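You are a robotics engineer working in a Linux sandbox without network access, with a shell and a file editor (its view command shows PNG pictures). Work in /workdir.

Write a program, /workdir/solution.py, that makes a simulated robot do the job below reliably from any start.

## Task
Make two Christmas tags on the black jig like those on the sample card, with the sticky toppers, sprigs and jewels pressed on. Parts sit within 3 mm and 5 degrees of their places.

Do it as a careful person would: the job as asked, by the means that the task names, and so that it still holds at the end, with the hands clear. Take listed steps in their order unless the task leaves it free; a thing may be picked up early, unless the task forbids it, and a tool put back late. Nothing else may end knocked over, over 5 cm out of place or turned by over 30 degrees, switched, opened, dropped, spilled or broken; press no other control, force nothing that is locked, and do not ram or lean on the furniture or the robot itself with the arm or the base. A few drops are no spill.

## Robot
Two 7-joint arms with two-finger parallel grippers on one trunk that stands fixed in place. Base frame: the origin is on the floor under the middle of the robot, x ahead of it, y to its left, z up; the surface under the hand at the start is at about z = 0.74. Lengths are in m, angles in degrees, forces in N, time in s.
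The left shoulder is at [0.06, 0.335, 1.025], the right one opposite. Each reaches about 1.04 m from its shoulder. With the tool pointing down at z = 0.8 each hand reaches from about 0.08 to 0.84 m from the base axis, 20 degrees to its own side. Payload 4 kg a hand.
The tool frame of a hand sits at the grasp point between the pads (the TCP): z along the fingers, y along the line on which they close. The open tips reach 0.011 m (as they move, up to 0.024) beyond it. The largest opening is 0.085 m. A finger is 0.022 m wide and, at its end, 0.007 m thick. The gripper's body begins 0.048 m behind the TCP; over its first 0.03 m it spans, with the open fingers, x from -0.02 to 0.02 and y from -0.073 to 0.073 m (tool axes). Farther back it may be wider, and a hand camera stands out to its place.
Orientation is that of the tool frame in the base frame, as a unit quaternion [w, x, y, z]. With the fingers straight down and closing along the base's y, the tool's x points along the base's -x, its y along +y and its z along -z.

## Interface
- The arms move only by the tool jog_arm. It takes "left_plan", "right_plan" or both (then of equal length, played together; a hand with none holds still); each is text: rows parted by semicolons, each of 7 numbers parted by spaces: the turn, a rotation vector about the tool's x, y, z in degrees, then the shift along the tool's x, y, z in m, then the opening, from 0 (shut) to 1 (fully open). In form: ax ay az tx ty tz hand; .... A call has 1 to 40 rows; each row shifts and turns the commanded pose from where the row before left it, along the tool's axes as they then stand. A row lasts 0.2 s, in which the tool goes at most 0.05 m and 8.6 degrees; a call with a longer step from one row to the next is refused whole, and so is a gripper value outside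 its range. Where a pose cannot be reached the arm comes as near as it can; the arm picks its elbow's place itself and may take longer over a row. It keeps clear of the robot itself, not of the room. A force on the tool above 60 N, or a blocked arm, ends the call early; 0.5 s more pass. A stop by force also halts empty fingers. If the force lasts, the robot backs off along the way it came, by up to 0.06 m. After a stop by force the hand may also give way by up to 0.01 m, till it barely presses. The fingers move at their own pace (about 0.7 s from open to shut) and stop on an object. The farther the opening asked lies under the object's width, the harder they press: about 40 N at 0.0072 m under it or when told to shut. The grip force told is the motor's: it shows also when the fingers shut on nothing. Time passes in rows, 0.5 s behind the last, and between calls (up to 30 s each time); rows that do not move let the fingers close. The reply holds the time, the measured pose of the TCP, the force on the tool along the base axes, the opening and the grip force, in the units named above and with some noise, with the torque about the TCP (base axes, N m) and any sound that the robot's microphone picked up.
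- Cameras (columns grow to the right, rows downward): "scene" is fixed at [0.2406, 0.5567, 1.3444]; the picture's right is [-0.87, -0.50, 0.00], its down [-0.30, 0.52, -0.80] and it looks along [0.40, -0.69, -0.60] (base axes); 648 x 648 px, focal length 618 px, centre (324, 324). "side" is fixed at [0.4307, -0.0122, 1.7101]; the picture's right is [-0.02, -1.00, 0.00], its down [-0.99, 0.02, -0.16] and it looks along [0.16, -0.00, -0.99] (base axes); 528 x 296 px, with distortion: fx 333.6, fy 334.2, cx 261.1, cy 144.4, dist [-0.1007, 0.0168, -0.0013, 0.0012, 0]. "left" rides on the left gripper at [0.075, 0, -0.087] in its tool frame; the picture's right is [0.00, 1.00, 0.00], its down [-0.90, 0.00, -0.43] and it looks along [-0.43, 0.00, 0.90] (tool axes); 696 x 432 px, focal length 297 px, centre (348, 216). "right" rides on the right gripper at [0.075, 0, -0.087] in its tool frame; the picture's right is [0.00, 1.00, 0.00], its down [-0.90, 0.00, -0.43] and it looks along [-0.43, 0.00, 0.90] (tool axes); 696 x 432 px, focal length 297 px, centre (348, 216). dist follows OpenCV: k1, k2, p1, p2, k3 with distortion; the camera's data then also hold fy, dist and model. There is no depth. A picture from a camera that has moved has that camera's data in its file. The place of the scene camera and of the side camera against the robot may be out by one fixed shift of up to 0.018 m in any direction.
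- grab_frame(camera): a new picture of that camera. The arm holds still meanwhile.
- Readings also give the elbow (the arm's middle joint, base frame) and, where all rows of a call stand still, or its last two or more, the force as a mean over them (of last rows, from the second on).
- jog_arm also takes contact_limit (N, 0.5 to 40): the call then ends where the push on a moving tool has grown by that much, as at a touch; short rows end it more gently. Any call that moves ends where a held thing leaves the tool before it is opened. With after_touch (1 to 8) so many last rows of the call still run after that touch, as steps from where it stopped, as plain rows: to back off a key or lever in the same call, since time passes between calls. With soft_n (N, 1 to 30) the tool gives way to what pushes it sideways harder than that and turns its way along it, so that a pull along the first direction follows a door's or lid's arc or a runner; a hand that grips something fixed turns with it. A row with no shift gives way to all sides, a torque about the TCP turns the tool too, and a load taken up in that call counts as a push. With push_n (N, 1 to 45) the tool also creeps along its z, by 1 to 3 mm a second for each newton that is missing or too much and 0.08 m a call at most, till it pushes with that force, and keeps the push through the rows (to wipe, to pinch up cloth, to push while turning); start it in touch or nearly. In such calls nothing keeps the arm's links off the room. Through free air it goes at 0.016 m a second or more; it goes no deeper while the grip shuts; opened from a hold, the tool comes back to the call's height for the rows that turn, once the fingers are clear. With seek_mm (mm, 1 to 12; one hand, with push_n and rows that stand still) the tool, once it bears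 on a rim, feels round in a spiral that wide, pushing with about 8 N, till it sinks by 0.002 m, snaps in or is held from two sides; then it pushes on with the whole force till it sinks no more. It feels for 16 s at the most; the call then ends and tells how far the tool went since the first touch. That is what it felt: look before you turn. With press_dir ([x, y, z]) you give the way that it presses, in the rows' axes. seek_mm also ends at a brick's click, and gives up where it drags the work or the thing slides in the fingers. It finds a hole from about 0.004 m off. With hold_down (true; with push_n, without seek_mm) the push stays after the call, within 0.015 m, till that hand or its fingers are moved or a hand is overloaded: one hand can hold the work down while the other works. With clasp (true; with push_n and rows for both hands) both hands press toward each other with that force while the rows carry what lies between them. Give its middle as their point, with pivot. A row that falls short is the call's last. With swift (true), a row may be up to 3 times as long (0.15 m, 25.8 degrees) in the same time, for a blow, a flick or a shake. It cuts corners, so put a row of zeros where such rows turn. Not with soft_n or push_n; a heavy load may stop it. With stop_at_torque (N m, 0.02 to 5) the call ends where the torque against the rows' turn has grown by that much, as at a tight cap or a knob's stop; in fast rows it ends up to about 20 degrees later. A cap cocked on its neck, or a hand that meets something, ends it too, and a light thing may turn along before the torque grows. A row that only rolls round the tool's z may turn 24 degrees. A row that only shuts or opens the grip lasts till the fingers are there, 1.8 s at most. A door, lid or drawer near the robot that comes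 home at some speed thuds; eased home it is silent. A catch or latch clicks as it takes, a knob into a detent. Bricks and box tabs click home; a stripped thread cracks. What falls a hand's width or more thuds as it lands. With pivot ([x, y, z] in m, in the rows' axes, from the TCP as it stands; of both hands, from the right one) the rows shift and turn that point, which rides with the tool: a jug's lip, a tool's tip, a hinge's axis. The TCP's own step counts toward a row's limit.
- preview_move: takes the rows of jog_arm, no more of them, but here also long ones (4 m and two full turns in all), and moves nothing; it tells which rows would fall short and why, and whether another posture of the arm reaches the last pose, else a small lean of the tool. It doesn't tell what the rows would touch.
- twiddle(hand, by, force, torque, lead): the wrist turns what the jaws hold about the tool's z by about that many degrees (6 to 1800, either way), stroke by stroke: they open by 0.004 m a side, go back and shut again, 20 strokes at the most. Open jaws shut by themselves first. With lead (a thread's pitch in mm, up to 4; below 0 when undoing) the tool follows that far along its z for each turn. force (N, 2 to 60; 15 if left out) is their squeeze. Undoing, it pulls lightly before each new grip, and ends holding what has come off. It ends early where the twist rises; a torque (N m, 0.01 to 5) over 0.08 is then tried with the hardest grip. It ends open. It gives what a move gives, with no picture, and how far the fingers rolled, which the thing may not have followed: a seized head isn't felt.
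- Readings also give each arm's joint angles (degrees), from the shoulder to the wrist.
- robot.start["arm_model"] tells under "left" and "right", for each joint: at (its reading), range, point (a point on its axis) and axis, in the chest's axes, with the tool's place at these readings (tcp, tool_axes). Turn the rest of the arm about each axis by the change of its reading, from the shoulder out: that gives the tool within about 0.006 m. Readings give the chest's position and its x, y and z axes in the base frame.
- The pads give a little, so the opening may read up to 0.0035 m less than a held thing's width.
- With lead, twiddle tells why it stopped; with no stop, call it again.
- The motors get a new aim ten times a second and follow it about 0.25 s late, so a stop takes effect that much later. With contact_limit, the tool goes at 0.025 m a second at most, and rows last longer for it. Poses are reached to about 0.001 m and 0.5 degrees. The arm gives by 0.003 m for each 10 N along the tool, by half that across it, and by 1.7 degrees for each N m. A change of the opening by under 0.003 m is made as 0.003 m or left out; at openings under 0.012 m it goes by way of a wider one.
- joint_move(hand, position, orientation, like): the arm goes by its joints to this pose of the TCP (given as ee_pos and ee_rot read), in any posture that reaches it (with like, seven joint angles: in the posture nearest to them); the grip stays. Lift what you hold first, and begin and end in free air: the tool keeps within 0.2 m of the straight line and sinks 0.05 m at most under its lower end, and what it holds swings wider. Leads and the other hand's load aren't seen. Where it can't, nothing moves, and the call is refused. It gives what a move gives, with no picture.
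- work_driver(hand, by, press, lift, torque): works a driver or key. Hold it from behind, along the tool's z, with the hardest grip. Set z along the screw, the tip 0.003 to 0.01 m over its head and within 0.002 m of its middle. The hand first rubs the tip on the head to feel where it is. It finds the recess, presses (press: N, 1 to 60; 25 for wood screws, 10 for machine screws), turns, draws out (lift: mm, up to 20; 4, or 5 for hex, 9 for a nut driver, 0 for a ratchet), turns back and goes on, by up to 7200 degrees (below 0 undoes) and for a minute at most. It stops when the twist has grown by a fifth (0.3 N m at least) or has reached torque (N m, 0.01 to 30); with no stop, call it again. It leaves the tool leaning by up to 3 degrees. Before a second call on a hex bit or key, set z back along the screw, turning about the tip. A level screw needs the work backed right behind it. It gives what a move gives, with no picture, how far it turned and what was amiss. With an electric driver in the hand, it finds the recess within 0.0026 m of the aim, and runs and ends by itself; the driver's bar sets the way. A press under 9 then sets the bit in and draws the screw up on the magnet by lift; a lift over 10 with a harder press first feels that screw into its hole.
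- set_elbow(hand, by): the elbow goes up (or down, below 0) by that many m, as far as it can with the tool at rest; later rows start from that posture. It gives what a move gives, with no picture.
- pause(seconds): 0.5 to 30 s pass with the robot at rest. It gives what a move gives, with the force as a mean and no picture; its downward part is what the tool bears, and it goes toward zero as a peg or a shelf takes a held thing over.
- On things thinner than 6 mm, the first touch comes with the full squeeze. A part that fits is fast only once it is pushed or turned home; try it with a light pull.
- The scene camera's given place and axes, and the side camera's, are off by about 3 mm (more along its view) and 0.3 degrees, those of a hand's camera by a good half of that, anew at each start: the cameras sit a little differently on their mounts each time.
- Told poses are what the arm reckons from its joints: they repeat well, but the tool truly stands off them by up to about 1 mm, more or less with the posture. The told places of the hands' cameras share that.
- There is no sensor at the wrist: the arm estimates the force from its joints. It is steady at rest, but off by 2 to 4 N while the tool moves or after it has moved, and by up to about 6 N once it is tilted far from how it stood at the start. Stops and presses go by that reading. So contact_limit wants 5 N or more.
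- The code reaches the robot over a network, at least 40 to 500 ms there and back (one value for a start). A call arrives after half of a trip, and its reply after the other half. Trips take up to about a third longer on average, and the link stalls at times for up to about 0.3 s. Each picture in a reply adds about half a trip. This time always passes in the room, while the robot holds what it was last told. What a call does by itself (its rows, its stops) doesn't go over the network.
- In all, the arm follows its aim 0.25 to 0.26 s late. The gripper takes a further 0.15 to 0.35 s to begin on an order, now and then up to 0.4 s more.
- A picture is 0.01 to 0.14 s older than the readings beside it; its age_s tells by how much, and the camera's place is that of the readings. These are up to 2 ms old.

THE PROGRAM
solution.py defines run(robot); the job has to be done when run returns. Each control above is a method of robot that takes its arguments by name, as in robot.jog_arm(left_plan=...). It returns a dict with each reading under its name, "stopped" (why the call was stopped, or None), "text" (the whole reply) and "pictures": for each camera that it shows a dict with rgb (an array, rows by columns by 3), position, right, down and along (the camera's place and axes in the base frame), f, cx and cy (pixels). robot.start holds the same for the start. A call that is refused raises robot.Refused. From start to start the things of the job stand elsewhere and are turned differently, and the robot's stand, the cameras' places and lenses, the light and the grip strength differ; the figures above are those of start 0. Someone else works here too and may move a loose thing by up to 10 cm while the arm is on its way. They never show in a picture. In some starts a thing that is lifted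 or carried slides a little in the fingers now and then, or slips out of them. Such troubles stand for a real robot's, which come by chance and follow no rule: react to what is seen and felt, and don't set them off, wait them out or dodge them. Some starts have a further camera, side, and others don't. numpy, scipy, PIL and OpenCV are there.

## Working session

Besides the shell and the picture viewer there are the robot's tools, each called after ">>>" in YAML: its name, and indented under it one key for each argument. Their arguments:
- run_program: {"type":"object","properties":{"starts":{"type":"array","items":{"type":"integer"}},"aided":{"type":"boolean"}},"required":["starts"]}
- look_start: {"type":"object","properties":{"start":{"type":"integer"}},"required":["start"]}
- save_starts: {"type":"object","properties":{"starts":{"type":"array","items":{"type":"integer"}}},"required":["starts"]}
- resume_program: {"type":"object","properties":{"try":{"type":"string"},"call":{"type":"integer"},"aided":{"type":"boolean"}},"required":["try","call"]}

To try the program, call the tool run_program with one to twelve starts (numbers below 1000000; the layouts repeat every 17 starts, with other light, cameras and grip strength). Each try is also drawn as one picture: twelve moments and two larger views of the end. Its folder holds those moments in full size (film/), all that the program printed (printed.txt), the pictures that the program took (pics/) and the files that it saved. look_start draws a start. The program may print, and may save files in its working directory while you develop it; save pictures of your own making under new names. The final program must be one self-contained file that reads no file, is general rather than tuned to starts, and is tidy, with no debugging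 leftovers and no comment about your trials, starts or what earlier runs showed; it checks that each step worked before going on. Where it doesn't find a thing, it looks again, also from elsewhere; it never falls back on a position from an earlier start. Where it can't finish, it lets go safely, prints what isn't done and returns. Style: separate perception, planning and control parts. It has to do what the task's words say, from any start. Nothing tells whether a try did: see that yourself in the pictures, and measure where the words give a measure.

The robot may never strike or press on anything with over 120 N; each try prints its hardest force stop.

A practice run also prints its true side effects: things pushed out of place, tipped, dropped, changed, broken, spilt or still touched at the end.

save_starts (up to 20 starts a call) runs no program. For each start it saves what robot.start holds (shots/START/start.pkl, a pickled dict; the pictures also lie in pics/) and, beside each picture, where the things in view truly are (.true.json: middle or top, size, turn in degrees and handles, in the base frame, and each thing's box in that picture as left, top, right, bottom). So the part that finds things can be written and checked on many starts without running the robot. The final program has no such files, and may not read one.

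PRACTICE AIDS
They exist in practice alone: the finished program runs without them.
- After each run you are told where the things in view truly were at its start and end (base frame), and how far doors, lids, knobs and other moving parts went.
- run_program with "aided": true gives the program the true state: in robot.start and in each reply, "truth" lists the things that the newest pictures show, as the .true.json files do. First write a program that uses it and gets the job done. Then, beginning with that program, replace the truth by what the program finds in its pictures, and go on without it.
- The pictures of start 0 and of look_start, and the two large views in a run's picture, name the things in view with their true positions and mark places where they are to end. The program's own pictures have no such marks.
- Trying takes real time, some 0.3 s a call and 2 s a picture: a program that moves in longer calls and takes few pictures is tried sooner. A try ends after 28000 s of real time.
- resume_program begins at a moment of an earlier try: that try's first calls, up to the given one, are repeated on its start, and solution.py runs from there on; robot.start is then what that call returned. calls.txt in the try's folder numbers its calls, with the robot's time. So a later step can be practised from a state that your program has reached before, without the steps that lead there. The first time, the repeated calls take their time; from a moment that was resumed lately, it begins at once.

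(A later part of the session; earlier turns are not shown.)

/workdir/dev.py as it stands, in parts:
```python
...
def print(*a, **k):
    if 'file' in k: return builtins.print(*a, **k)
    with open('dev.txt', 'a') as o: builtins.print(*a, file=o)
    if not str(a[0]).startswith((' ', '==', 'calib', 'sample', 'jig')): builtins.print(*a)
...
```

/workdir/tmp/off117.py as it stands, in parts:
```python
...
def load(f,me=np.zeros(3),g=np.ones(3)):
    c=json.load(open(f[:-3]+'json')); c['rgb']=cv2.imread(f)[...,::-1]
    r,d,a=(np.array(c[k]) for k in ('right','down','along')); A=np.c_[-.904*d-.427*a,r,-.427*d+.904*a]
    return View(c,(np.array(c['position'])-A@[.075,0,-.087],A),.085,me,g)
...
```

>>> run_program:
  starts: [129,136,137,138,139,140,141,142,143,144,145]

```text
start 129: the program ran to its end; ended at 1977 s after 868 calls; force stops 0; side effects: none; picture: runs/124_start129/film.png
truly, at the start (base frame, m): thick rainbow tag middle [0.739, 0.29, 0.763], turned -90.0 degrees; white joy topper middle [0.589, 0.258, 0.765], turned -90.0 degrees; fir sprig middle [0.774, 0.218, 0.765], turned -90.0 degrees; berry sprig middle [0.719, 0.217, 0.765], turned -90.0 degrees; silver jewel middle [0.664, 0.217, 0.765], turned -90.0 degrees; thick burgundy tag middle [0.713, -0.172, 0.763], turned -99.0 degrees; gold joy topper middle [0.57, -0.117, 0.765], turned -99.0 degrees; gold jewel middle [0.759, -0.105, 0.765], turned -99.0 degrees; gold jewel middle [0.705, -0.097, 0.765], turned -99.0 degrees; gold jewel middle [0.65, -0.088, 0.765], turned -99.0 degrees; letter s block middle [0.545, -0.24, 0.752], turned -85.0 degrees; letter x block middle [0.625, -0.24, 0.752], turned -93.0 degrees; letter r block middle [0.545, -0.305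, 0.752], turned -88.0 degrees; burgundy trimmings board middle [0.654, -0.129, 0.751], turned -99.0 degrees; red wedge middle [0.625, -0.305, 0.75], turned -90.0 degrees; letter e block middle [0.705, -0.24, 0.752], turned -95.0 degrees
truly, at the end (base frame, m): thick rainbow tag middle [0.574, 0.119, 0.757], turned -90.0 degrees; white joy topper middle [0.57, 0.119, 0.761], turned -90.0 degrees; fir sprig middle [0.605, 0.123, 0.76], turned -83.0 degrees; berry sprig middle [0.533, 0.128, 0.761], turned -89.0 degrees; silver jewel middle [0.544, 0.101, 0.761], turned -48.0 degrees; thick burgundy tag middle [0.574, 0.031, 0.757], turned -90.0 degrees; gold joy topper middle [0.571, 0.032, 0.76], turned -90.0 degrees; gold jewel middle [0.534, 0.038, 0.761], turned -90.0 degrees; gold jewel middle [0.547, 0.014, 0.761], turned 10.0 degrees; gold jewel middle [0.607, 0.047, 0.761], turned -88.0 degrees; red album page middle [0.559, 0.43, 0.757], turned -90.0 degrees; letter r block middle [0.545, -0.305, 0.752], turned -88.0 degrees; letter s block middle [0.545, -0.24, 0.752], turned -85.0 degrees; type holder middle [0.605, -0.43, 0.748], turned -90.0 degrees; red wedge middle [0.625, -0.305, 0.75], turned -90.0 degrees; gold album cover middle [0.645, 0.43, 0.757], turned -90.0 degrees
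fir sprig on the rainbow tag: it slipped from the fingers
gold jewel on the burgundy tag: it slipped from the fingers
gold jewel on the burgundy tag: the other hand could not take it
gold jewel on the burgundy tag: the fingers did not close on it
gold jewel on the burgundy tag: it had to be set straight first
silver jewel on the rainbow tag: it slipped from the fingers
silver jewel on the rainbow tag: it had to be set straight first
silver jewel on the rainbow tag: it had to be set straight first
berry sprig on the rainbow tag: it clung to the fingers
Both tags are made.

start 136: the program ran to its end; ended at 777 s after 429 calls; force stops 0; side effects: none; picture: runs/124_start136/film.png
truly, at the start (base frame, m): thick rainbow tag middle [0.722, 0.191, 0.763], turned -91.0 degrees; white joy topper middle [0.571, 0.161, 0.765], turned -91.0 degrees; fir sprig middle [0.755, 0.119, 0.765], turned -91.0 degrees; berry sprig middle [0.7, 0.119, 0.765], turned -91.0 degrees; silver jewel middle [0.645, 0.12, 0.765], turned -91.0 degrees; thick burgundy tag middle [0.695, -0.262, 0.763], turned -98.0 degrees; gold joy topper middle [0.552, -0.208, 0.765], turned -98.0 degrees; gold jewel middle [0.74, -0.194, 0.765], turned -98.0 degrees; gold jewel middle [0.686, -0.187, 0.765], turned -98.0 degrees; gold jewel middle [0.631, -0.179, 0.765], turned -98.0 degrees; letter s block middle [0.545, -0.34, 0.752], turned -85.0 degrees; burgundy trimmings board middle [0.636, -0.22, 0.751], turned -98.0 degrees; red album page middle [0.559, 0.33, 0.757], turned -90.0 degrees; rainbow trimmings board middle [0.656, 0.159, 0.751], turned -91.0 degrees; letter x block middle [0.625, -0.34, 0.752], turned -93.0 degrees; gold album cover middle [0.645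, 0.33, 0.757], turned -90.0 degrees
truly, at the end (base frame, m): thick rainbow tag middle [0.574, 0.018, 0.757], turned -90.0 degrees; white joy topper middle [0.57, 0.018, 0.761], turned -90.0 degrees; fir sprig middle [0.605, 0.021, 0.761], turned -83.0 degrees; berry sprig middle [0.534, 0.027, 0.76], turned -90.0 degrees; silver jewel middle [0.543, -0.001, 0.761], turned -91.0 degrees; thick burgundy tag middle [0.574, -0.069, 0.757], turned -90.0 degrees; gold joy topper middle [0.571, -0.069, 0.761], turned -89.0 degrees; gold jewel middle [0.605, -0.054, 0.761], turned -89.0 degrees; gold jewel middle [0.545, -0.086, 0.761], turned -88.0 degrees; gold jewel middle [0.533, -0.062, 0.761], turned -89.0 degrees; letter r block middle [0.545, -0.405, 0.752], turned -88.0 degrees; letter s block middle [0.545, -0.34, 0.752], turned -85.0 degrees; red album page middle [0.559, 0.33, 0.757], turned -90.0 degrees; red wedge middle [0.625, -0.405, 0.75], turned -90.0 degrees; letter x block middle [0.625, -0.34, 0.752], turned -93.0 degrees; gold album cover middle [0.645, 0.33, 0.757], turned -90.0 degrees
Both tags are made.

start 137: the program ran to its end; ended at 886 s after 448 calls; force stops 0; side effects: none; picture: runs/124_start137/film.png
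truly, at the start (base frame, m): thick rainbow tag middle [0.689, 0.242, 0.763], turned -90.0 degrees; white joy topper middle [0.539, 0.209, 0.765], turned -90.0 degrees; fir sprig middle [0.724, 0.171, 0.765], turned -90.0 degrees; berry sprig middle [0.669, 0.17, 0.765], turned -90.0 degrees; silver jewel middle [0.614, 0.169, 0.765], turned -90.0 degrees; thick burgundy tag middle [0.719, -0.196, 0.763], turned -81.0 degrees; gold joy topper middle [0.565, -0.188, 0.765], turned -81.0 degrees; gold jewel middle [0.741, -0.118, 0.765], turned -81.0 degrees; gold jewel middle [0.687, -0.127, 0.765], turned -81.0 degrees; gold jewel middle [0.633, -0.136, 0.765], turned -81.0 degrees; rainbow trimmings board middle [0.624, 0.209, 0.751], turned -90.0 degrees; red album page middle [0.609, 0.38, 0.757], turned -90.0 degrees; gold album cover middle [0.695, 0.38, 0.757], turned -90.0 degrees; page rest middle [0.695, 0.38, 0.748], turned -90.0 degrees; letter s block middle [0.595, -0.29, 0.752], turned -85.0 degrees; burgundy trimmings board middle [0.649, -0.174, 0.751], turned -81.0 degrees
truly, at the end (base frame, m): thick rainbow tag middle [0.624, 0.069, 0.757], turned -90.0 degrees; white joy topper middle [0.621, 0.069, 0.761], turned -90.0 degrees; fir sprig middle [0.655, 0.072, 0.76], turned -82.0 degrees; berry sprig middle [0.584, 0.077, 0.76], turned -90.0 degrees; silver jewel middle [0.593, 0.051, 0.761], turned -91.0 degrees; thick burgundy tag middle [0.624, -0.019, 0.757], turned -90.0 degrees; gold joy topper middle [0.622, -0.018, 0.76], turned -90.0 degrees; gold jewel middle [0.595, -0.036, 0.761], turned -89.0 degrees; gold jewel middle [0.583, -0.013, 0.761], turned -90.0 degrees; gold jewel middle [0.656, -0.003, 0.761], turned -88.0 degrees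; letter r block middle [0.595, -0.355, 0.752], turned -88.0 degrees; red album page middle [0.609, 0.38, 0.757], turned -90.0 degrees; letter s block middle [0.595, -0.29, 0.752], turned -85.0 degrees; red wedge middle [0.675, -0.355, 0.75], turned -90.0 degrees; type holder middle [0.655, -0.48, 0.748], turned -90.0 degrees; letter x block middle [0.675, -0.29, 0.752], turned -93.0 degrees
Both tags are made.

start 138: the program ran to its end; ended at 995 s after 457 calls; force stops 0; side effects: none; picture: runs/124_start138/film.png
truly, at the start (base frame, m): thick rainbow tag middle [0.664, 0.131, 0.763], turned -98.0 degrees; white joy topper middle [0.51, 0.121, 0.765], turned -98.0 degrees; fir sprig middle [0.688, 0.055, 0.765], turned -98.0 degrees; berry sprig middle [0.633, 0.062, 0.765], turned -98.0 degrees; silver jewel middle [0.579, 0.07, 0.765], turned -98.0 degrees; thick burgundy tag middle [0.717, -0.294, 0.763], turned -89.0 degrees; gold joy topper middle [0.567, -0.263, 0.765], turned -89.0 degrees; gold jewel middle [0.751, -0.221, 0.765], turned -89.0 degrees; gold jewel middle [0.696, -0.221, 0.765], turned -89.0 degrees; gold jewel middle [0.641, -0.222, 0.765], turned -89.0 degrees; rainbow trimmings board middle [0.595, 0.108, 0.751], turned -98.0 degrees; red album page middle [0.559, 0.28, 0.757], turned -90.0 degrees; letter s block middle [0.545, -0.39, 0.752], turned -85.0 degrees; burgundy trimmings board middle [0.652, -0.262, 0.751], turned -89.0 degrees; gold album cover middle [0.645, 0.28, 0.757], turned -90.0 degrees; page rest middle [0.645, 0.28, 0.748], turned -90.0 degrees
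truly, at the end (base frame, m): thick rainbow tag middle [0.574, -0.031, 0.757], turned -90.0 degrees; white joy topper middle [0.57, -0.031, 0.761], turned -90.0 degrees; fir sprig middle [0.605, -0.028, 0.76], turned -82.0 degrees; berry sprig middle [0.534, -0.023, 0.76], turned -90.0 degrees; silver jewel middle [0.543, -0.05, 0.761], turned -90.0 degrees; thick burgundy tag middle [0.574, -0.118, 0.757], turned -90.0 degrees; gold joy topper middle [0.57, -0.119, 0.761], turned -89.0 degrees; gold jewel middle [0.533, -0.113, 0.761], turned -89.0 degrees; gold jewel middle [0.546, -0.136, 0.761], turned -89.0 degrees; gold jewel middle [0.606, -0.104, 0.761], turned -89.0 degrees; letter s block middle [0.545, -0.39, 0.752], turned -85.0 degrees; letter r block middle [0.545, -0.455, 0.752], turned -88.0 degrees; red album page middle [0.559, 0.28, 0.757], turned -90.0 degrees; letter x block middle [0.625, -0.39, 0.752], turned -93.0 degrees; album back middle [0.605, 0.46, 0.751], turned -90.0 degrees; red wedge middle [0.625, -0.455, 0.75], turned -90.0 degrees
Both tags are made.

start 139: the program ran to its end; ended at 1314 s after 813 calls; force stops 0; side effects: none; picture: runs/124_start139/film.png
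truly, at the start (base frame, m): thick rainbow tag middle [0.726, 0.254, 0.763], turned -86.0 degrees; white joy topper middle [0.579, 0.211, 0.765], turned -86.0 degrees; fir sprig middle [0.766, 0.184, 0.765], turned -86.0 degrees; berry sprig middle [0.711, 0.18, 0.765], turned -86.0 degrees; silver jewel middle [0.656, 0.176, 0.765], turned -86.0 degrees; thick burgundy tag middle [0.793, -0.192, 0.763], turned -85.0 degrees; gold joy topper middle [0.641, -0.172, 0.765], turned -85.0 degrees; gold jewel middle [0.821, -0.116, 0.765], turned -85.0 degrees; gold jewel middle [0.767, -0.121, 0.765], turned -85.0 degrees; gold jewel middle [0.712, -0.126, 0.765], turned -85.0 degrees; letter s block middle [0.595, -0.29, 0.752], turned -85.0 degrees; rainbow trimmings board middle [0.664, 0.216, 0.751], turned -86.0 degrees; red album page middle [0.609, 0.38, 0.757], turned -90.0 degrees; letter r block middle [0.595, -0.355, 0.752], turned -88.0 degrees; letter x block middle [0.675, -0.29, 0.752], turned -93.0 degrees; burgundy trimmings board middle [0.725, -0.165, 0.751], turned -85.0 degrees
truly, at the end (base frame, m): thick rainbow tag middle [0.624, 0.069, 0.757], turned -90.0 degrees; white joy topper middle [0.621, 0.069, 0.76], turned -90.0 degrees; fir sprig middle [0.656, 0.072, 0.761], turned -82.0 degrees; berry sprig middle [0.584, 0.077, 0.761], turned -89.0 degrees; silver jewel middle [0.593, 0.05, 0.761], turned -90.0 degrees; thick burgundy tag middle [0.625, -0.019, 0.757], turned -90.0 degrees; gold joy topper middle [0.621, -0.019, 0.761], turned -90.0 degrees; gold jewel middle [0.595, -0.036, 0.761], turned -101.0 degrees; gold jewel middle [0.584, -0.013, 0.761], turned -88.0 degrees; gold jewel middle [0.657, -0.005, 0.761], turned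 -93.0 degrees; letter r block middle [0.595, -0.355, 0.752], turned -88.0 degrees; red album page middle [0.609, 0.38, 0.757], turned -90.0 degrees; letter s block middle [0.595, -0.29, 0.752], turned -85.0 degrees; red wedge middle [0.675, -0.355, 0.75], turned -90.0 degrees; type holder middle [0.655, -0.48, 0.748], turned -90.0 degrees; gold album cover middle [0.695, 0.38, 0.757], turned -90.0 degrees
gold jewel on the burgundy tag: it slipped from the fingers
gold jewel on the burgundy tag: it had to be set straight first
silver jewel on the rainbow tag: it clung to the fingers
gold jewel on the burgundy tag: it clung to the fingers
gold jewel on the burgundy tag: it clung to the fingers
gold jewel on the burgundy tag: it clung to the fingers
gold jewel on the burgundy tag: it clung to the fingers
gold jewel on the burgundy tag: it clung to the fingers
gold jewel on the burgundy tag: it clung to the fingers
Both tags are made.

start 140: the program ran to its end; ended at 798 s after 438 calls; force stops 0; side effects: none; picture: runs/124_start140/film.png
truly, at the start (base frame, m): thick rainbow tag middle [0.675, 0.081, 0.763], turned -93.0 degrees; white joy topper middle [0.523, 0.055, 0.765], turned -93.0 degrees; fir sprig middle [0.706, 0.008, 0.765], turned -93.0 degrees; berry sprig middle [0.652, 0.01, 0.765], turned -93.0 degrees; silver jewel middle [0.597, 0.012, 0.765], turned -93.0 degrees; thick burgundy tag middle [0.615, -0.358, 0.763], turned -101.0 degrees; gold joy topper middle [0.475, -0.296, 0.765], turned -101.0 degrees; gold jewel middle [0.664, -0.293, 0.765], turned -101.0 degrees; gold jewel middle [0.61, -0.282, 0.765], turned -101.0 degrees; gold jewel middle [0.556, -0.271, 0.765], turned -101.0 degrees; red album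 page middle [0.559, 0.23, 0.757], turned -90.0 degrees; gold album cover middle [0.645, 0.23, 0.757], turned -90.0 degrees; page rest middle [0.645, 0.23, 0.748], turned -90.0 degrees; rainbow trimmings board middle [0.608, 0.051, 0.751], turned -93.0 degrees; burgundy trimmings board middle [0.558, -0.313, 0.751], turned -101.0 degrees; blue album page middle [0.731, 0.23, 0.757], turned -90.0 degrees
truly, at the end (base frame, m): thick rainbow tag middle [0.574, -0.081, 0.757], turned -90.0 degrees; white joy topper middle [0.57, -0.081, 0.761], turned -90.0 degrees; fir sprig middle [0.605, -0.077, 0.76], turned -82.0 degrees; berry sprig middle [0.534, -0.072, 0.761], turned -91.0 degrees; silver jewel middle [0.543, -0.1, 0.761], turned -90.0 degrees; thick burgundy tag middle [0.574, -0.168, 0.757], turned -89.0 degrees; gold joy topper middle [0.57, -0.168, 0.761], turned -89.0 degrees; gold jewel middle [0.605, -0.152, 0.761], turned -87.0 degrees; gold jewel middle [0.547, -0.186, 0.761], turned -88.0 degrees; gold jewel middle [0.533, -0.162, 0.761], turned -88.0 degrees; letter s block middle [0.545, -0.44, 0.752], turned -85.0 degrees; burgundy trimmings board middle [0.558, -0.314, 0.751], turned -102.0 degrees; letter r block middle [0.545, -0.505, 0.752], turned -88.0 degrees; red album page middle [0.559, 0.23, 0.757], turned -90.0 degrees; album back middle [0.605, 0.41, 0.751], turned -90.0 degrees; letter x block middle [0.625, -0.44, 0.752], turned -93.0 degrees
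Both tags are made.

start 141: the program ran to its end; ended at 1008 s after 477 calls; force stops 0; side effects: none; picture: runs/124_start141/film.png
truly, at the start (base frame, m): thick rainbow tag middle [0.59, 0.241, 0.763], turned -84.0 degrees; white joy topper middle [0.444, 0.192, 0.765], turned -84.0 degrees; fir sprig middle [0.632, 0.173, 0.765], turned -84.0 degrees; berry sprig middle [0.577, 0.166, 0.765], turned -84.0 degrees; silver jewel middle [0.523, 0.16, 0.765], turned -84.0 degrees; thick burgundy tag middle [0.613, -0.202, 0.763], turned -85.0 degrees; gold joy topper middle [0.461, -0.182, 0.765], turned -85.0 degrees; gold jewel middle [0.641, -0.126, 0.765], turned -85.0 degrees; gold jewel middle [0.586, -0.131, 0.765], turned -85.0 degrees; gold jewel middle [0.532, -0.136, 0.765], turned -85.0 degrees; rainbow trimmings board middle [0.529, 0.201, 0.751], turned -84.0 degrees; red album page middle [0.509, 0.38, 0.757], turned -90.0 degrees; gold album cover middle [0.595, 0.38, 0.757], turned -90.0 degrees; page rest middle [0.595, 0.38, 0.748], turned -90.0 degrees; burgundy trimmings board middle [0.545, -0.175, 0.751], turned -85.0 degrees; letter s block middle [0.495, -0.29, 0.752], turned -85.0 degrees
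truly, at the end (base frame, m): thick rainbow tag middle [0.524, 0.069, 0.757], turned -90.0 degrees; white joy topper middle [0.521, 0.069, 0.76], turned -90.0 degrees; fir sprig middle [0.555, 0.073, 0.76], turned -82.0 degrees; berry sprig middle [0.484, 0.078, 0.761], turned -90.0 degrees; silver jewel middle [0.493, 0.05, 0.761], turned -90.0 degrees; thick burgundy tag middle [0.524, -0.019, 0.757], turned -90.0 degrees; gold joy topper middle [0.52, -0.019, 0.76], turned -90.0 degrees; gold jewel middle [0.496, -0.036, 0.761], turned -89.0 degrees; gold jewel middle [0.555, -0.004, 0.761], turned -89.0 degrees; gold jewel middle [0.482, -0.013, 0.761], turned -89.0 degrees; red album page middle [0.509, 0.38, 0.757], turned -90.0 degrees; letter r block middle [0.495, -0.355, 0.752], turned -88.0 degrees; letter s block middle [0.495, -0.29, 0.752], turned -85.0 degrees; red wedge middle [0.575, -0.355, 0.75], turned -90.0 degrees; gold album cover middle [0.595, 0.38, 0.757], turned -90.0 degrees; type holder middle [0.555, -0.48, 0.748], turned -90.0 degrees
gold jewel on the burgundy tag: it clung to the fingers
Both tags are made.

start 142: the program ran to its end; ended at 4216 s after 1261 calls; force stops 0; side effects: none; picture: runs/124_start142/film.png
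truly, at the start (base frame, m): thick rainbow tag middle [0.741, 0.203, 0.763], turned -93.0 degrees; white joy topper middle [0.59, 0.177, 0.765], turned -93.0 degrees; fir sprig middle [0.773, 0.129, 0.765], turned -93.0 degrees; berry sprig middle [0.718, 0.131, 0.765], turned -93.0 degrees; silver jewel middle [0.663, 0.133, 0.765], turned -93.0 degrees; thick burgundy tag middle [0.739, -0.259, 0.763], turned -88.0 degrees; gold joy topper middle [0.588, -0.232, 0.765], turned -88.0 degrees; gold jewel middle [0.771, -0.185, 0.765], turned -88.0 degrees; gold jewel middle [0.716, -0.187, 0.765], turned -88.0 degrees; gold jewel middle [0.661, -0.189, 0.765], turned -88.0 degrees; letter s block middle [0.545, -0.34, 0.752], turned -85.0 degrees; white album page middle [0.559, 0.69, 0.757], turned -90.0 degrees; letter r block middle [0.545, -0.405, 0.752], turned -88.0 degrees; letter x block middle [0.625, -0.34, 0.752], turned -93.0 degrees; burgundy trimmings board middle [0.673, -0.229, 0.751], turned -88.0 degrees; album back middle [0.605, 0.51, 0.751], turned -90.0 degrees
truly, at the end (base frame, m): thick rainbow tag middle [0.574, 0.019, 0.757], turned -90.0 degrees; white joy topper middle [0.57, 0.019, 0.761], turned -90.0 degrees; fir sprig middle [0.605, 0.022, 0.76], turned -82.0 degrees; berry sprig middle [0.498, 0.028, 0.747], turned -94.0 degrees; silver jewel middle [0.544, 0.0, 0.761], turned -88.0 degrees; thick burgundy tag middle [0.574, -0.069, 0.757], turned -90.0 degrees; gold joy topper middle [0.571, -0.068, 0.76], turned -90.0 degrees; gold jewel middle [0.605, -0.055, 0.761], turned -88.0 degrees; gold jewel middle [0.533, -0.061, 0.761], turned -89.0 degrees; gold jewel middle [0.545, -0.086, 0.761], turned -89.0 degrees;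 letter r block middle [0.545, -0.405, 0.752], turned -88.0 degrees; letter s block middle [0.545, -0.34, 0.752], turned -85.0 degrees; red album page middle [0.559, 0.33, 0.757], turned -90.0 degrees; red wedge middle [0.625, -0.405, 0.75], turned -90.0 degrees; letter x block middle [0.625, -0.34, 0.752], turned -93.0 degrees; gold album cover middle [0.645, 0.33, 0.757], turned -90.0 degrees
fir sprig on the rainbow tag: it slipped from the fingers
fir sprig on the rainbow tag: it had to be set straight first
silver jewel on the rainbow tag: it clung to the fingers
silver jewel on the rainbow tag: its tag is not on the pins
rainbow tag: it had to be set straight first
silver jewel on the rainbow tag: it slipped from the fingers
silver jewel on the rainbow tag: it had to be set straight first
berry sprig on the rainbow tag: it is not in its place
berry sprig on the rainbow tag: it slipped from the fingers
berry sprig on the rainbow tag: it slipped from the fingers
berry sprig on the rainbow tag: it was not found within reach
berry sprig on the rainbow tag: it was not found within reach
berry sprig on the rainbow tag: it was not found within reach
Not done: berry sprig on the rainbow tag

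start 143: the program ran to its end; ended at 758 s after 430 calls; force stops 0; side effects: none; picture: runs/124_start143/film.png
truly, at the start (base frame, m): thick rainbow tag middle [0.725, 0.205, 0.763], turned -89.0 degrees; white joy topper middle [0.575, 0.17, 0.765], turned -89.0 degrees; fir sprig middle [0.76, 0.134, 0.765], turned -89.0 degrees; berry sprig middle [0.706, 0.132, 0.765], turned -89.0 degrees; silver jewel middle [0.651, 0.131, 0.765], turned -89.0 degrees; thick burgundy tag middle [0.648, -0.244, 0.763], turned -90.0 degrees; gold joy topper middle [0.498, -0.211, 0.765], turned -90.0 degrees; gold jewel middle [0.682, -0.17, 0.765], turned -90.0 degrees; gold jewel middle [0.627, -0.171, 0.765], turned -90.0 degrees; gold jewel middle [0.572, -0.171, 0.765], turned -90.0 degrees; red album page middle [0.559, 0.33, 0.757], turned -90.0 degrees; burgundy trimmings board middle [0.583, -0.211, 0.751], turned -90.0 degrees; letter s block middle [0.545, -0.34, 0.752], turned -85.0 degrees; rainbow trimmings board middle [0.66, 0.171, 0.751], turned -89.0 degrees; gold album cover middle [0.645, 0.33, 0.757], turned -90.0 degrees; letter r block middle [0.545, -0.405, 0.752], turned -88.0 degrees
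truly, at the end (base frame, m): thick rainbow tag middle [0.574, 0.019, 0.757], turned -90.0 degrees; white joy topper middle [0.571, 0.018, 0.761], turned -90.0 degrees; fir sprig middle [0.606, 0.022, 0.76], turned -82.0 degrees; berry sprig middle [0.534, 0.028, 0.761], turned -89.0 degrees; silver jewel middle [0.544, 0.0, 0.761], turned -109.0 degrees; thick burgundy tag middle [0.574, -0.068, 0.757], turned -89.0 degrees; gold joy topper middle [0.571, -0.068, 0.761], turned -89.0 degrees; gold jewel middle [0.533, -0.062, 0.761], turned -89.0 degrees; gold jewel middle [0.606, -0.053, 0.761], turned -88.0 degrees; gold jewel middle [0.545, -0.086, 0.761], turned -88.0 degrees; letter r block middle [0.545, -0.405, 0.752], turned -88.0 degrees; letter s block middle [0.545, -0.34, 0.752], turned -85.0 degrees; red album page middle [0.559, 0.33, 0.757], turned -90.0 degrees; red wedge middle [0.625, -0.405, 0.75], turned -90.0 degrees; letter x block middle [0.625, -0.34, 0.752], turned -93.0 degrees; gold album cover middle [0.645, 0.33, 0.757], turned -90.0 degrees
Both tags are made.

start 144: the program ran to its end; ended at 888 s after 503 calls; force stops 0; side effects: none; picture: runs/124_start144/film.png
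truly, at the start (base frame, m): thick rainbow tag middle [0.713, 0.131, 0.763], turned -93.0 degrees; white joy topper middle [0.562, 0.105, 0.765], turned -93.0 degrees; fir sprig middle [0.745, 0.058, 0.765], turned -93.0 degrees; berry sprig middle [0.69, 0.059, 0.765], turned -93.0 degrees; silver jewel middle [0.635, 0.062, 0.765], turned -93.0 degrees; thick burgundy tag middle [0.653, -0.301, 0.763], turned -95.0 degrees; gold joy topper middle [0.507, -0.254, 0.765], turned -95.0 degrees; gold jewel middle [0.695, -0.232, 0.765], turned -95.0 degrees; gold jewel middle [0.64, -0.227, 0.765], turned -95.0 degrees; gold jewel middle [0.586, -0.221, 0.765], turned -95.0 degrees; red album page middle [0.609, 0.28, 0.757], turned -90.0 degrees; rainbow trimmings board middle [0.647, 0.101, 0.751], turned -93.0 degrees; gold album cover middle [0.695, 0.28, 0.757], turned -90.0 degrees; page rest middle [0.695, 0.28, 0.748], turned -90.0 degrees; burgundy trimmings board middle [0.592, -0.262, 0.751], turned -95.0 degrees; letter s block middle [0.595, -0.39, 0.752], turned -85.0 degrees
truly, at the end (base frame, m): thick rainbow tag middle [0.624, -0.031, 0.757], turned -90.0 degrees; white joy topper middle [0.621, -0.031, 0.76], turned -90.0 degrees; fir sprig middle [0.655, -0.028, 0.76], turned -83.0 degrees; berry sprig middle [0.583, -0.022, 0.76], turned -90.0 degrees; silver jewel middle [0.593, -0.049, 0.761], turned -109.0 degrees; thick burgundy tag middle [0.624, -0.119, 0.757], turned -90.0 degrees; gold joy topper middle [0.621, -0.117, 0.761], turned -90.0 degrees; gold jewel middle [0.596, -0.137, 0.761], turned -90.0 degrees; gold jewel middle [0.583, -0.113, 0.761], turned -90.0 degrees; gold jewel middle [0.656, -0.104, 0.761], turned -90.0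 degrees; letter s block middle [0.595, -0.39, 0.752], turned -85.0 degrees; letter r block middle [0.595, -0.455, 0.752], turned -88.0 degrees; red album page middle [0.609, 0.28, 0.757], turned -90.0 degrees; burgundy trimmings board middle [0.592, -0.262, 0.751], turned -96.0 degrees; letter x block middle [0.675, -0.39, 0.752], turned -93.0 degrees; album back middle [0.655, 0.46, 0.751], turned -90.0 degrees
gold jewel on the burgundy tag: it clung to the fingers
Both tags are made.

start 145: the program ran to its end; ended at 721 s after 422 calls; force stops 0; side effects: none; picture: runs/124_start145/film.png
truly, at the start (base frame, m): thick rainbow tag middle [0.596, 0.196, 0.763], turned -86.0 degrees; white joy topper middle [0.449, 0.152, 0.765], turned -86.0 degrees; fir sprig middle [0.636, 0.127, 0.765], turned -86.0 degrees; berry sprig middle [0.582, 0.122, 0.765], turned -86.0 degrees; silver jewel middle [0.527, 0.118, 0.765], turned -86.0 degrees; thick burgundy tag middle [0.638, -0.247, 0.763], turned -82.0 degrees; gold joy topper middle [0.485, -0.234, 0.765], turned -82.0 degrees; gold jewel middle [0.663, -0.17, 0.765], turned -82.0 degrees; gold jewel middle [0.609, -0.177, 0.765], turned -82.0 degrees; gold jewel middle [0.554, -0.185, 0.765], turned -82.0 degrees; rainbow trimmings board middle [0.534, 0.158, 0.751], turned -86.0 degrees; burgundy trimmings board middle [0.569, -0.223, 0.751], turned -82.0 degrees; red album page middle [0.559, 0.33, 0.757], turned -90.0 degrees; letter s block middle [0.545, -0.34, 0.752], turned -85.0 degrees; gold album cover middle [0.645, 0.33, 0.757], turned -90.0 degrees; letter x block middle [0.625, -0.34, 0.752], turned -93.0 degrees
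truly, at the end (base frame, m): thick rainbow tag middle [0.574, 0.019, 0.757], turned -90.0 degrees; white joy topper middle [0.57, 0.019, 0.76], turned -90.0 degrees; fir sprig middle [0.605, 0.022, 0.76], turned -83.0 degrees; berry sprig middle [0.533, 0.028, 0.76], turned -91.0 degrees; silver jewel middle [0.543, 0.0, 0.761], turned -90.0 degrees; thick burgundy tag middle [0.574, -0.069, 0.757], turned -90.0 degrees; gold joy topper middle [0.571, -0.069, 0.76], turned -90.0 degrees; gold jewel middle [0.546, -0.086, 0.761], turned -89.0 degrees; gold jewel middle [0.606, -0.055, 0.761], turned -89.0 degrees; gold jewel middle [0.533, -0.062, 0.761], turned -89.0 degrees; letter r block middle [0.545, -0.405, 0.752], turned -88.0 degrees; letter s block middle [0.545, -0.34, 0.752], turned -85.0 degrees; red album page middle [0.559, 0.33, 0.757], turned -90.0 degrees; red wedge middle [0.625, -0.405, 0.75], turned -90.0 degrees; letter x block middle [0.625, -0.34, 0.752], turned -93.0 degrees; gold album cover middle [0.645, 0.33, 0.757], turned -90.0 degrees
Both tags are made.
```

```bash
cd /workdir && grep -n "symmetry" src/*.py && sed -n 180,270p src/c_models.py && ./py tmp/endmont.py 124
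```

```text
src/c_models.py:13:    symmetry = 1
src/c_models.py:184:    symmetry = 10
src/c_models.py:480:    if shape.symmetry == 1:
src/c_models.py:504:    count = int(swing * shape.radius / step) if shape.symmetry == 1 else 0
src/c_models.py:598:    for tilt in TILTS[:len(TILTS) if shape.symmetry == 1 else 1] if starts else []:
src/c_models.py:610:        for pose, _ in search(shape, view, middle, radius, count=count + shape.symmetry):
src/d_planning.py:188:    for (yaw, middle, shifts), spin in itertools.product(part.holds, range(part.shape.symmetry)):
src/d_planning.py:189:        spun = source + [0, 0, 0, 2 * np.pi * spin / part.shape.symmetry]
src/f_job.py:395:        if raised and task.part.shape.symmetry == 1 and task.left_at is None:


class Jewel(Edged):
    """A round faceted stone, known by its colour and by the rim of its crown."""
    symmetry = 10
    least_seen = 0.45
    map_step = 0.6 * MM
    height_doubt = 6.5 * MM
    RADIUS, WALL, HEIGHT = 6.0 * MM, 3.3 * MM, 6.5 * MM
    profile = np.array([(RADIUS, 0), (RADIUS, WALL), (4.6 * MM, 5.3 * MM), (2.85 * MM, HEIGHT)])
    facet_damping = 0.5

    def __init__(self, name, colour, colour_range):
        drawing = Drawing(8)
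        drawing.stroke(colour, 2 * self.RADIUS / MM, [(0, 0)])
        super().__init__(name, drawing, self.HEIGHT, circle_edges((0, 0), self.RADIUS, self.WALL, 64))
        self.tint, self.colour_range = chroma(np.array(colour, float)), colour_range
        self.foot = np.zeros((1, 3))
        self.crown = np.vstack([circle_edges((0, 0), r * MM, 5 * MM, 8 * r)[:, :3] for r in (1, 2, 3, 4)])

    def _off_colour(self, rgb):
        return np.linalg.norm(chroma(rgb) - self.tint, axis=-1)

    def _has_colour(self, rgb):
        """From 0 to 1."""
        return 1 / (1 + (self._off_colour(rgb) / self.colour_range) ** 4)

    def _colour_share(self, view, pose):
        rgb, seen = view.read(spread(pose, self.crown))
        return weighted_mean(self._has_colour(rgb), seen)[0]

    def _rim(self, view, poses):
        """Points along the outline that the stone has from this camera."""
        places = np.atleast_2d(poses)[:, None, :3]
        ray = places[0, 0] - view.origin
        spans = self.profile[:, 0] - np.outer(self.normals @ ray / ray[2], self.profile[:, 1])
        radius, z = self.profile[np.argmax(spans, axis=1)].T
        return places + radius[:, None] * self.normals + z[:, None] * UP

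    def edge(self, inner, outer):
        """Facets differ in brightness alone, so edges within the stone's colour count for little."""
        within = self.facet_damping * self._has_colour(outer)
        return colour_contrast(inner, outer) * self._has_colour(inner) * (1 - within)

    def _strength(self, view, poses, width, shift=0.0):
        return self._across(view, self._rim(view, poses) + shift * self.normals, width * self.normals)

    def likeness(self, rgb, seen, yaws):
        """How well the stone's colour fills a disc, and how it stands out on its weaker sides."""
        def shifted(offset):
            return cv2.warpAffine(rgb, np.c_[np.eye(2), -offset[::-1] / self.map_step], seen.shape[::-1])

        inner, outer = self.RADIUS - 2.4 * MM, self.RADIUS + 2.4 * MM
        ring = np.sort([self.edge(shifted(normal * inner), shifted(normal * outer))
                        for normal in self.edges[::4, 3:5]], axis=0)
        disc = self.drawing.render(self.map_step)[1].astype(np.float32)
        coloured = cv2.filter2D(self._has_colour(rgb) * seen, -1, disc / disc.sum())
        return 4 * ring[:10].mean(axis=0) * np.minimum(coloured / 0.6, 1), np.full(seen.shape, yaws[len(yaws) // 2])

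    def _beside_rim(self, view, pose, *shifts):
        """Colours at these distances (mm) outside the rim, and which directions are in sight."""
        rgb, seen = view.read(self._rim(view, pose) + MM * np.array(shifts)[:, None, None] * self.normals)
        return rgb[:, None], seen[:2].all(axis=0)[None]

    def quality(self, view, pose):
        """High where it has the stone's colour, and that colour ends all round."""
        (inner, outer), seen = self._beside_rim(view, pose, -2, 2.2)
        ends = weighted_mean(self._off_colour(outer) > self._off_colour(inner) + 0.04, seen)[0]
        runs_on = weighted_mean(self._has_colour(outer) > 0.5, seen)[0]
        return float((ends * min(seen.mean() / self.least_seen, 1)) ** 2 * np.interp(runs_on, [0.2, 0.45], [1, 0])
                     * min(self._colour_share(view, pose) / 0.45, 1))

    def facets(self, view, pose):
        """From 0 to 1: whether the brightness varies every way. On a flat mirror it does so across one edge at most."""
        points, rgb, _ = view.from_above(pose, self.RADIUS, pose[2] + 6 * MM, 0.5 * MM)
        slopes = np.dstack(np.gradient(ndimage.gaussian_filter(np.log(rgb.sum(axis=-1) + 30), 0.7)))
        slopes = slopes[np.linalg.norm(points[..., :2] - pose[:2], axis=-1) < 4 * MM]
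        variation = np.linalg.eigvalsh(slopes.T @ slopes / len(slopes))[0]
        return variation / (variation + 0.018 ** 2)

    def shows_this_side(self, views, pose):
        return min(self.facets(view, pose) for view in views) > 0.5


class HeldJewel(Jewel):
    """A coloured stone between the fingers, where only a sharp rim tells its place."""

    def quality(self, view, pose):
        return Edged.quality(self, view, pose) * min(self._colour_share(view, pose) / 0.5, 1)
```

View /workdir/tmp/endmont.png

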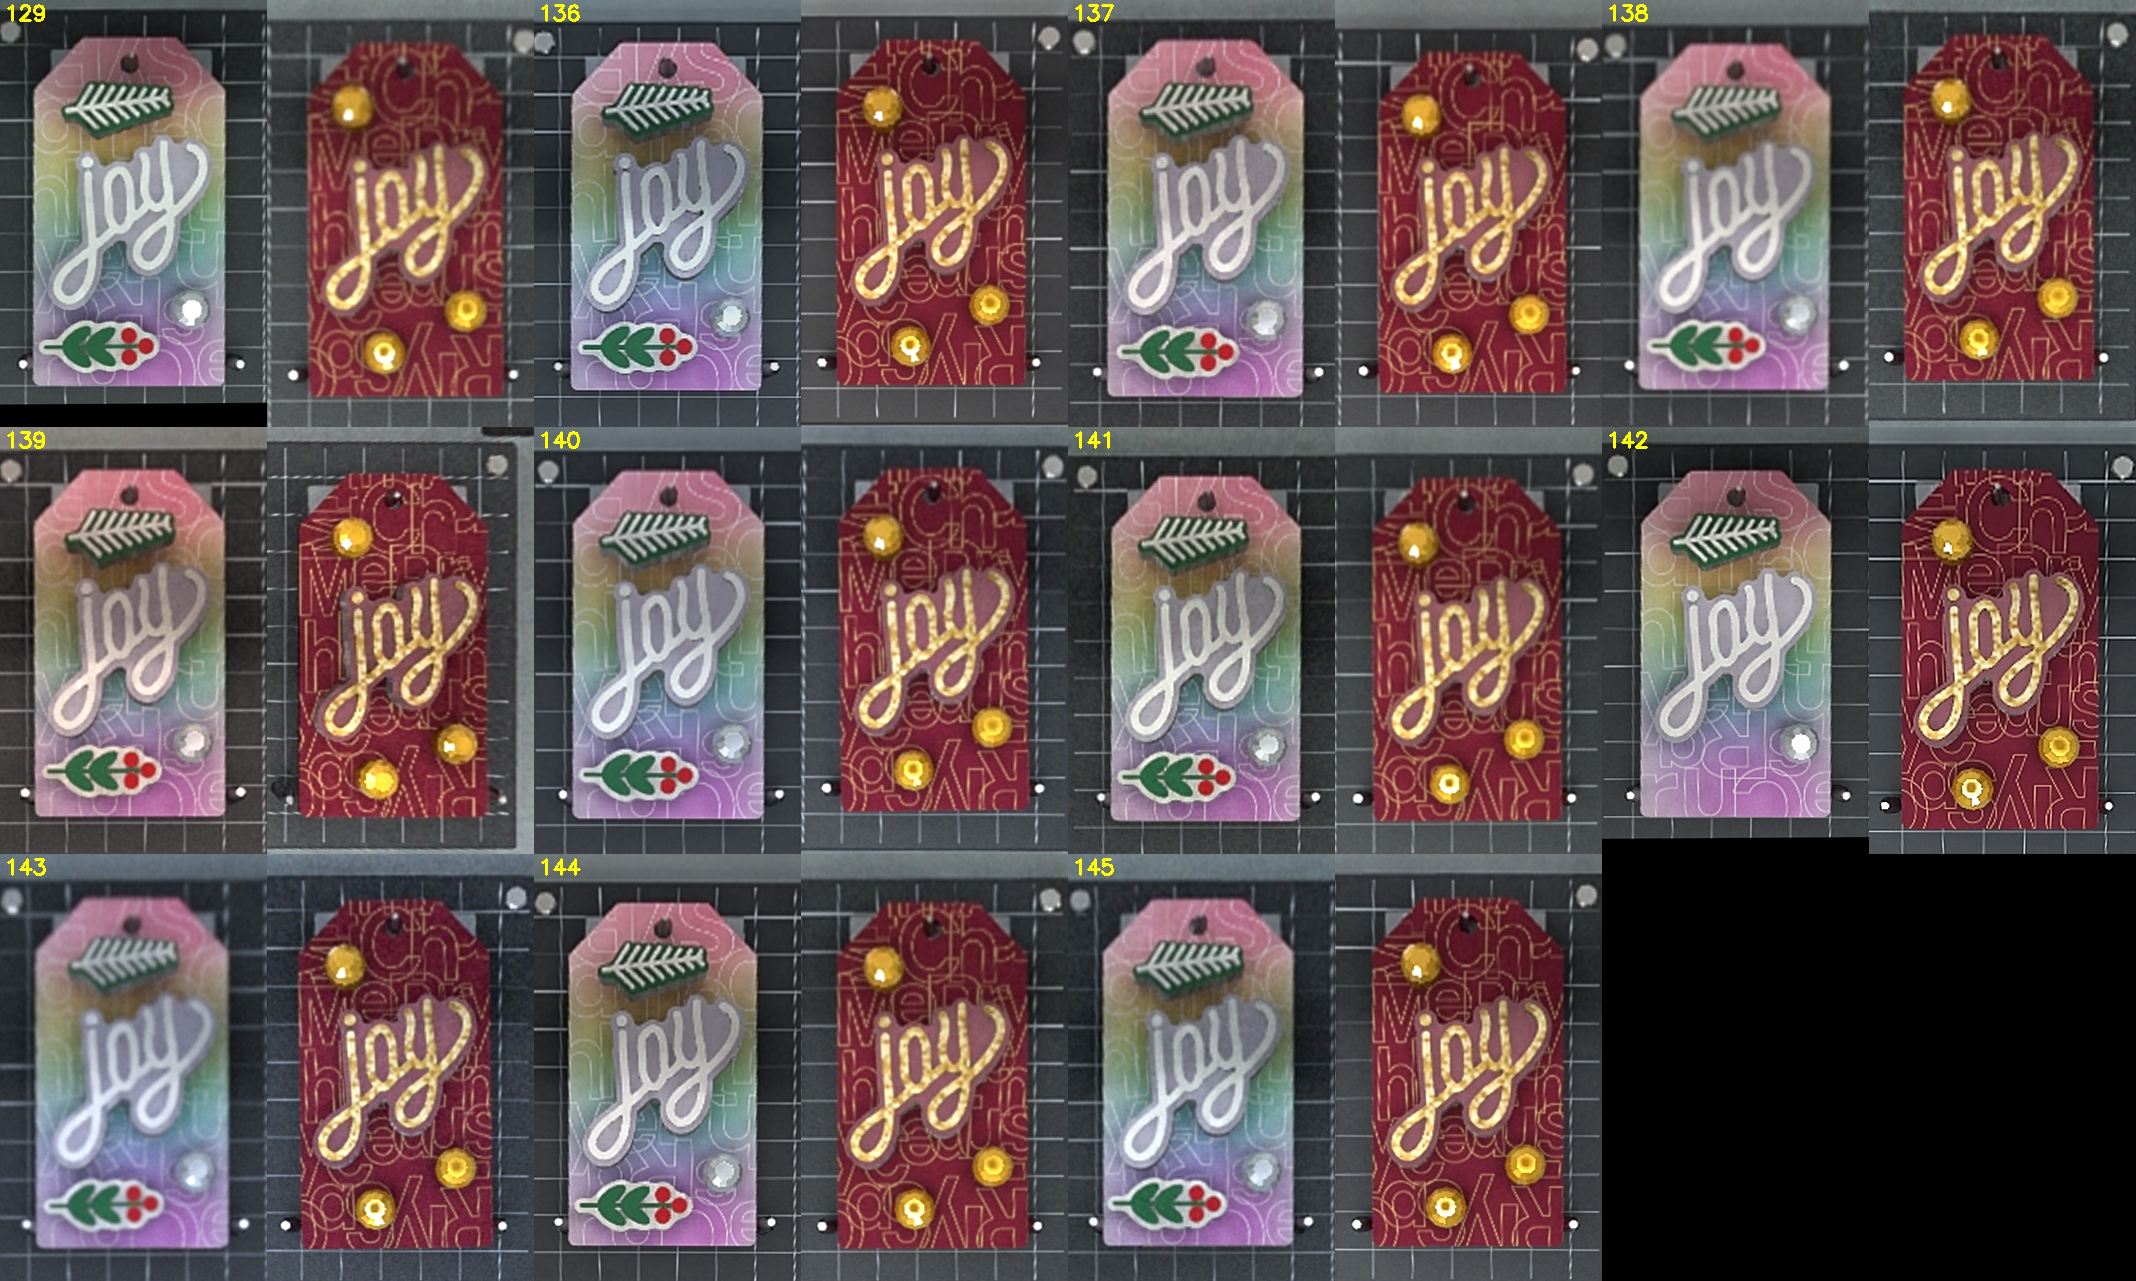

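```bash
cd /workdir && cat > tmp/yawlog.py <<'EOF'
import sys,glob,json,numpy as np,os
for d,src,dst in (('runs/124_start143',(.651,.131),(.544,0)),('runs/124_start144',(.635,.062),(.593,-.049)),('runs/124_start136',(.645,.12),(.543,0))):
    print(d)
    for f in sorted(glob.glob(d+'/pics/*left*.json')):
        j=json.load(open(f)); 
        if 'position' not in j: print(j.keys()); break
        r,dn,al,p=(np.array(j[k]) for k in ('right','down','along','position'))
        x=-.9*dn-.43*al; z=-.43*dn+.9*al
        t=p-.075*x+.087*z
        if min(np.hypot(*(t[:2]-src)),np.hypot(*(t[:2]-dst)))<.02:
            print(' ',os.path.basename(f),t.round(4),'yaw %.1f'%np.degrees(np.arctan2(-r[0],r[1])))
EOF
./py tmp/yawlog.py; sed -n 455,530p src/c_models.py; sed -n '/^def place_on/,$p' src/c_models.py
```

```text
runs/124_start143
  151_left.json [0.6503 0.1315 0.8307] yaw 91.2
  322_left.json [0.6489 0.1339 0.8079] yaw 126.9
  333_left.json [0.5416 0.0025 0.7959] yaw 126.5
  337_left.json [0.5421 0.0009 0.7852] yaw 126.5
  344_left.json [5.446e-01 8.000e-04 8.247e-01] yaw 30.7
  351_left.json [0.5448 0.0014 0.7891] yaw 30.1
  354_left.json [0.5452 0.0016 0.7938] yaw 30.2
  356_left.json [0.5448 0.0014 0.8247] yaw 30.7
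  361_left.json [0.5579 0.0112 0.8258] yaw 90.3
runs/124_start144
  139_left.json [0.6345 0.0599 0.8315] yaw 86.7
  326_left.json [0.6313 0.0612 0.81  ] yaw 122.9
  335_left.json [ 0.5925 -0.0493  0.7975] yaw 126.4
  340_left.json [ 0.5923 -0.0499  0.7857] yaw 126.4
  347_left.json [ 0.5941 -0.0509  0.8255] yaw 14.8
  353_left.json [ 0.5942 -0.0505  0.7904] yaw 15.3
  355_left.json [ 0.5941 -0.05    0.7955] yaw 15.3
  357_left.json [ 0.5947 -0.0501  0.8256] yaw 15.3
runs/124_start136
  154_left.json [0.6448 0.12   0.8311] yaw 89.1
  327_left.json [0.6451 0.1213 0.8102] yaw 125.0
  336_left.json [5.432e-01 3.000e-04 7.979e-01] yaw 126.1
  343_left.json [0.542  0.     0.7854] yaw 126.1
  350_left.json [5.442e-01 3.000e-04 8.255e-01] yaw 15.3
  355_left.json [ 5.446e-01 -2.000e-04  7.906e-01] yaw 14.8
  358_left.json [ 5.442e-01 -2.000e-04  7.956e-01] yaw 14.8
  360_left.json [5.447e-01 4.000e-04 8.261e-01] yaw 14.8
JIG = make_jig()
SAMPLE_CARD = make_sample_card()
TAG_BLOCKS = {1: (65, 33), -1: (65, -33)}
PEDESTALS = {1: [(-85, 0, 12, 12), (-10, -40, 4, 4), (45, -40, 4, 11), (100, -40, 4, 11)],
             -1: [(-85, 0, 12, 12), (-10, 40, 4, 4), (45, 40, 4, 4), (100, 40, 4, 4)]}
BOARDS = {side: make_board([(*TAG_BLOCKS[side], 40, 16), *PEDESTALS[side]]) for side in (1, -1)}
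RAINBOW_TAG = make_tag("rainbow tag", RAINBOW)
BURGUNDY_TAG = make_tag("burgundy tag", BURGUNDY)
WHITE_TOPPER = make_topper("white topper", (220, 216, 205), (148, 142, 154), 1.0)
GOLD_TOPPER = make_topper("gold topper", (185, 155, 90), (110, 62, 72), 0.985)
BERRY_SPRIG = make_berry_sprig()
FIR_SPRIG = make_fir_sprig()
SILVER_JEWEL = Mirror("silver jewel", (150, 150, 150), 0.04)
SILVER_JEWEL.in_hand = HeldMirror("silver jewel", (150, 150, 150), 0.04)
SILVER_JEWEL.back = MirrorBack("silver jewel", (150, 150, 150), 0.04)
GOLD_JEWEL = Jewel("gold jewel", (180, 130, 24), 0.11)
GOLD_JEWEL.in_hand = HeldJewel("gold jewel", (180, 130, 24), 0.11)
GOLD_JEWEL.back = JewelBack("gold jewel", (190, 147, 42), 0.1)


def refine(shape, views, pose, start=0.8 * MM, free_height=False):
    """Climb from pose to the best fit of the shape in all the views."""
    ray = pose[:3] - np.mean([view.origin for view in views], axis=0)
    axes = np.eye(len(pose))
    moves = [axes[0], axes[1]]
    if shape.symmetry == 1:
        moves += [axes[3] / shape.radius, *(2 * axes[4:] / shape.radius)]
    if free_height:
        moves.append(2 * ray / ray[2] @ axes[:3])
    mixes = [mix for mix in itertools.product((0, -1, 1), repeat=len(moves)) if np.count_nonzero(mix) <= 3]
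    moves = np.array(mixes) @ np.array(moves)
    step = start
    while step > 0.04 * MM:
        for _ in range(8):
            poses = pose + step * moves
            best = np.argmax(sum(shape.score(view, poses, step) for view in views))
            pose = poses[best]
            if best == 0:
                break
        step /= 2
    return pose


def scores(shape, view, poses, blur):
    return np.concatenate([shape.score(view, poses[i:i + 200], blur) for i in range(0, len(poses), 200)])


def turns(shape, swing, step):
    """Yaws within swing either way that move the shape's edge by about step."""
    count = int(swing * shape.radius / step) if shape.symmetry == 1 else 0
    return swing * np.arange(-count, count + 1) / max(count, 1)


def track(shape, view, guess, reach=6 * MM, swing=np.radians(12)):
    """The best pose of the shape near a guess, and its quality."""
    step = 1.5 * MM if shape.is_large else 1 * MM
    shifts = step * np.arange(-int(reach / step), int(reach / step) + 1)
    poses = guess + np.array(list(itertools.product(shifts, shifts, [0], turns(shape, swing, 1.5 * step))))
    pose = refine(shape, [view], poses[np.argmax(scores(shape, view, poses, step))], step / 2)
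    return pose, shape.quality(view, pose)


def track_held(shape, view, gripped, hand_yaw, floor):
    """The pose of a held shape that was gripped at a pose, and its quality. It lies midway
    between the pads, but may have turned or slid along them, or down as far as floor."""
    drops = [0, 2, 4, 6] if shape.is_large else [0]
    yaws = turns(shape, np.radians(12), 1.5 * MM)
    slides = np.array(list(itertools.product(range(-6, 7), (-0.8, 0, 0.8), drops, yaws)))
    poses = gripped + np.c_[slides[:, :3] * [MM, MM, -MM] @ turn(hand_yaw).T, slides[:, 3]]
    best = np.argmax(scores(shape, view, poses, 1 * MM) * (1 - 0.025 * np.abs(slides[:, 0])))
    pose = refine(shape, [view], poses[best], 0.5 * MM, free_height=shape.is_large)
    quality, drop = shape.quality(view, pose), gripped[2] - pose[2]
    if not shape.is_large:
        across = turn(hand_yaw)[:, 1]
        off_middle = (pose - gripped)[:3] @ across
        pose[:3] -= across * (off_middle - np.clip(off_middle, -0.5 * MM, 0.5 * MM))
def place_on(tag, base, shape, pose, views):
    """Where a shape near pose lies within a tag near base, as the mean of the views that show it.
    Blur makes a dark tag look smaller than it is, so its height is left free to find its middle."""
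    places = []
    for view in views:
        if shape.quality(view, pose) > LIKELY:
            frame = along_sight(view, tag, refine(tag, [view], base, free_height=True), base[2])
            places.append(relative(frame, refine(shape, [view], pose)))
    return np.mean(places, axis=0)


def read_trimmings(tag, shapes, views, guess):
    """The pose of a finished tag and the poses of its trimmings, in the order of shapes; or None."""
    poses = agreed_poses(tag, views, guess, 0.02, 1)
    if not poses:
        return None
    base, found = poses[0], []

    def is_bare(pose):
        return (np.all(np.abs(relative(base, pose)[:2]) < tag.outline.max(axis=0) - 4 * MM)
                and np.all(np.linalg.norm(footprints(found) - pose[:2], axis=1) > 4 * MM))

    for shape in dict.fromkeys(shapes):
        poses = agreed_poses(shape, views, base + [0, 0, tag.height, 0], 0.05, shapes.count(shape), is_bare)
        if not poses:
            return None
        found += [(shape, pose) for pose in poses]
    return base, [compose(base, place_on(tag, base, shape, pose, views)) for shape, pose in found]


def colour_gains(view, jig):
    """Gains that give the jig's pads their own colour in this camera."""
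    spots = MM * np.array(list(itertools.product(range(-35, 36, 5), (-55, -43, -31, 31, 43, 55), [PAD_TOP / MM])))
    rgb, seen = view.read(spread(jig, spots))
    return chroma(np.array(PAD_COLOUR, float)) / chroma(np.median(rgb[seen], axis=0))
```

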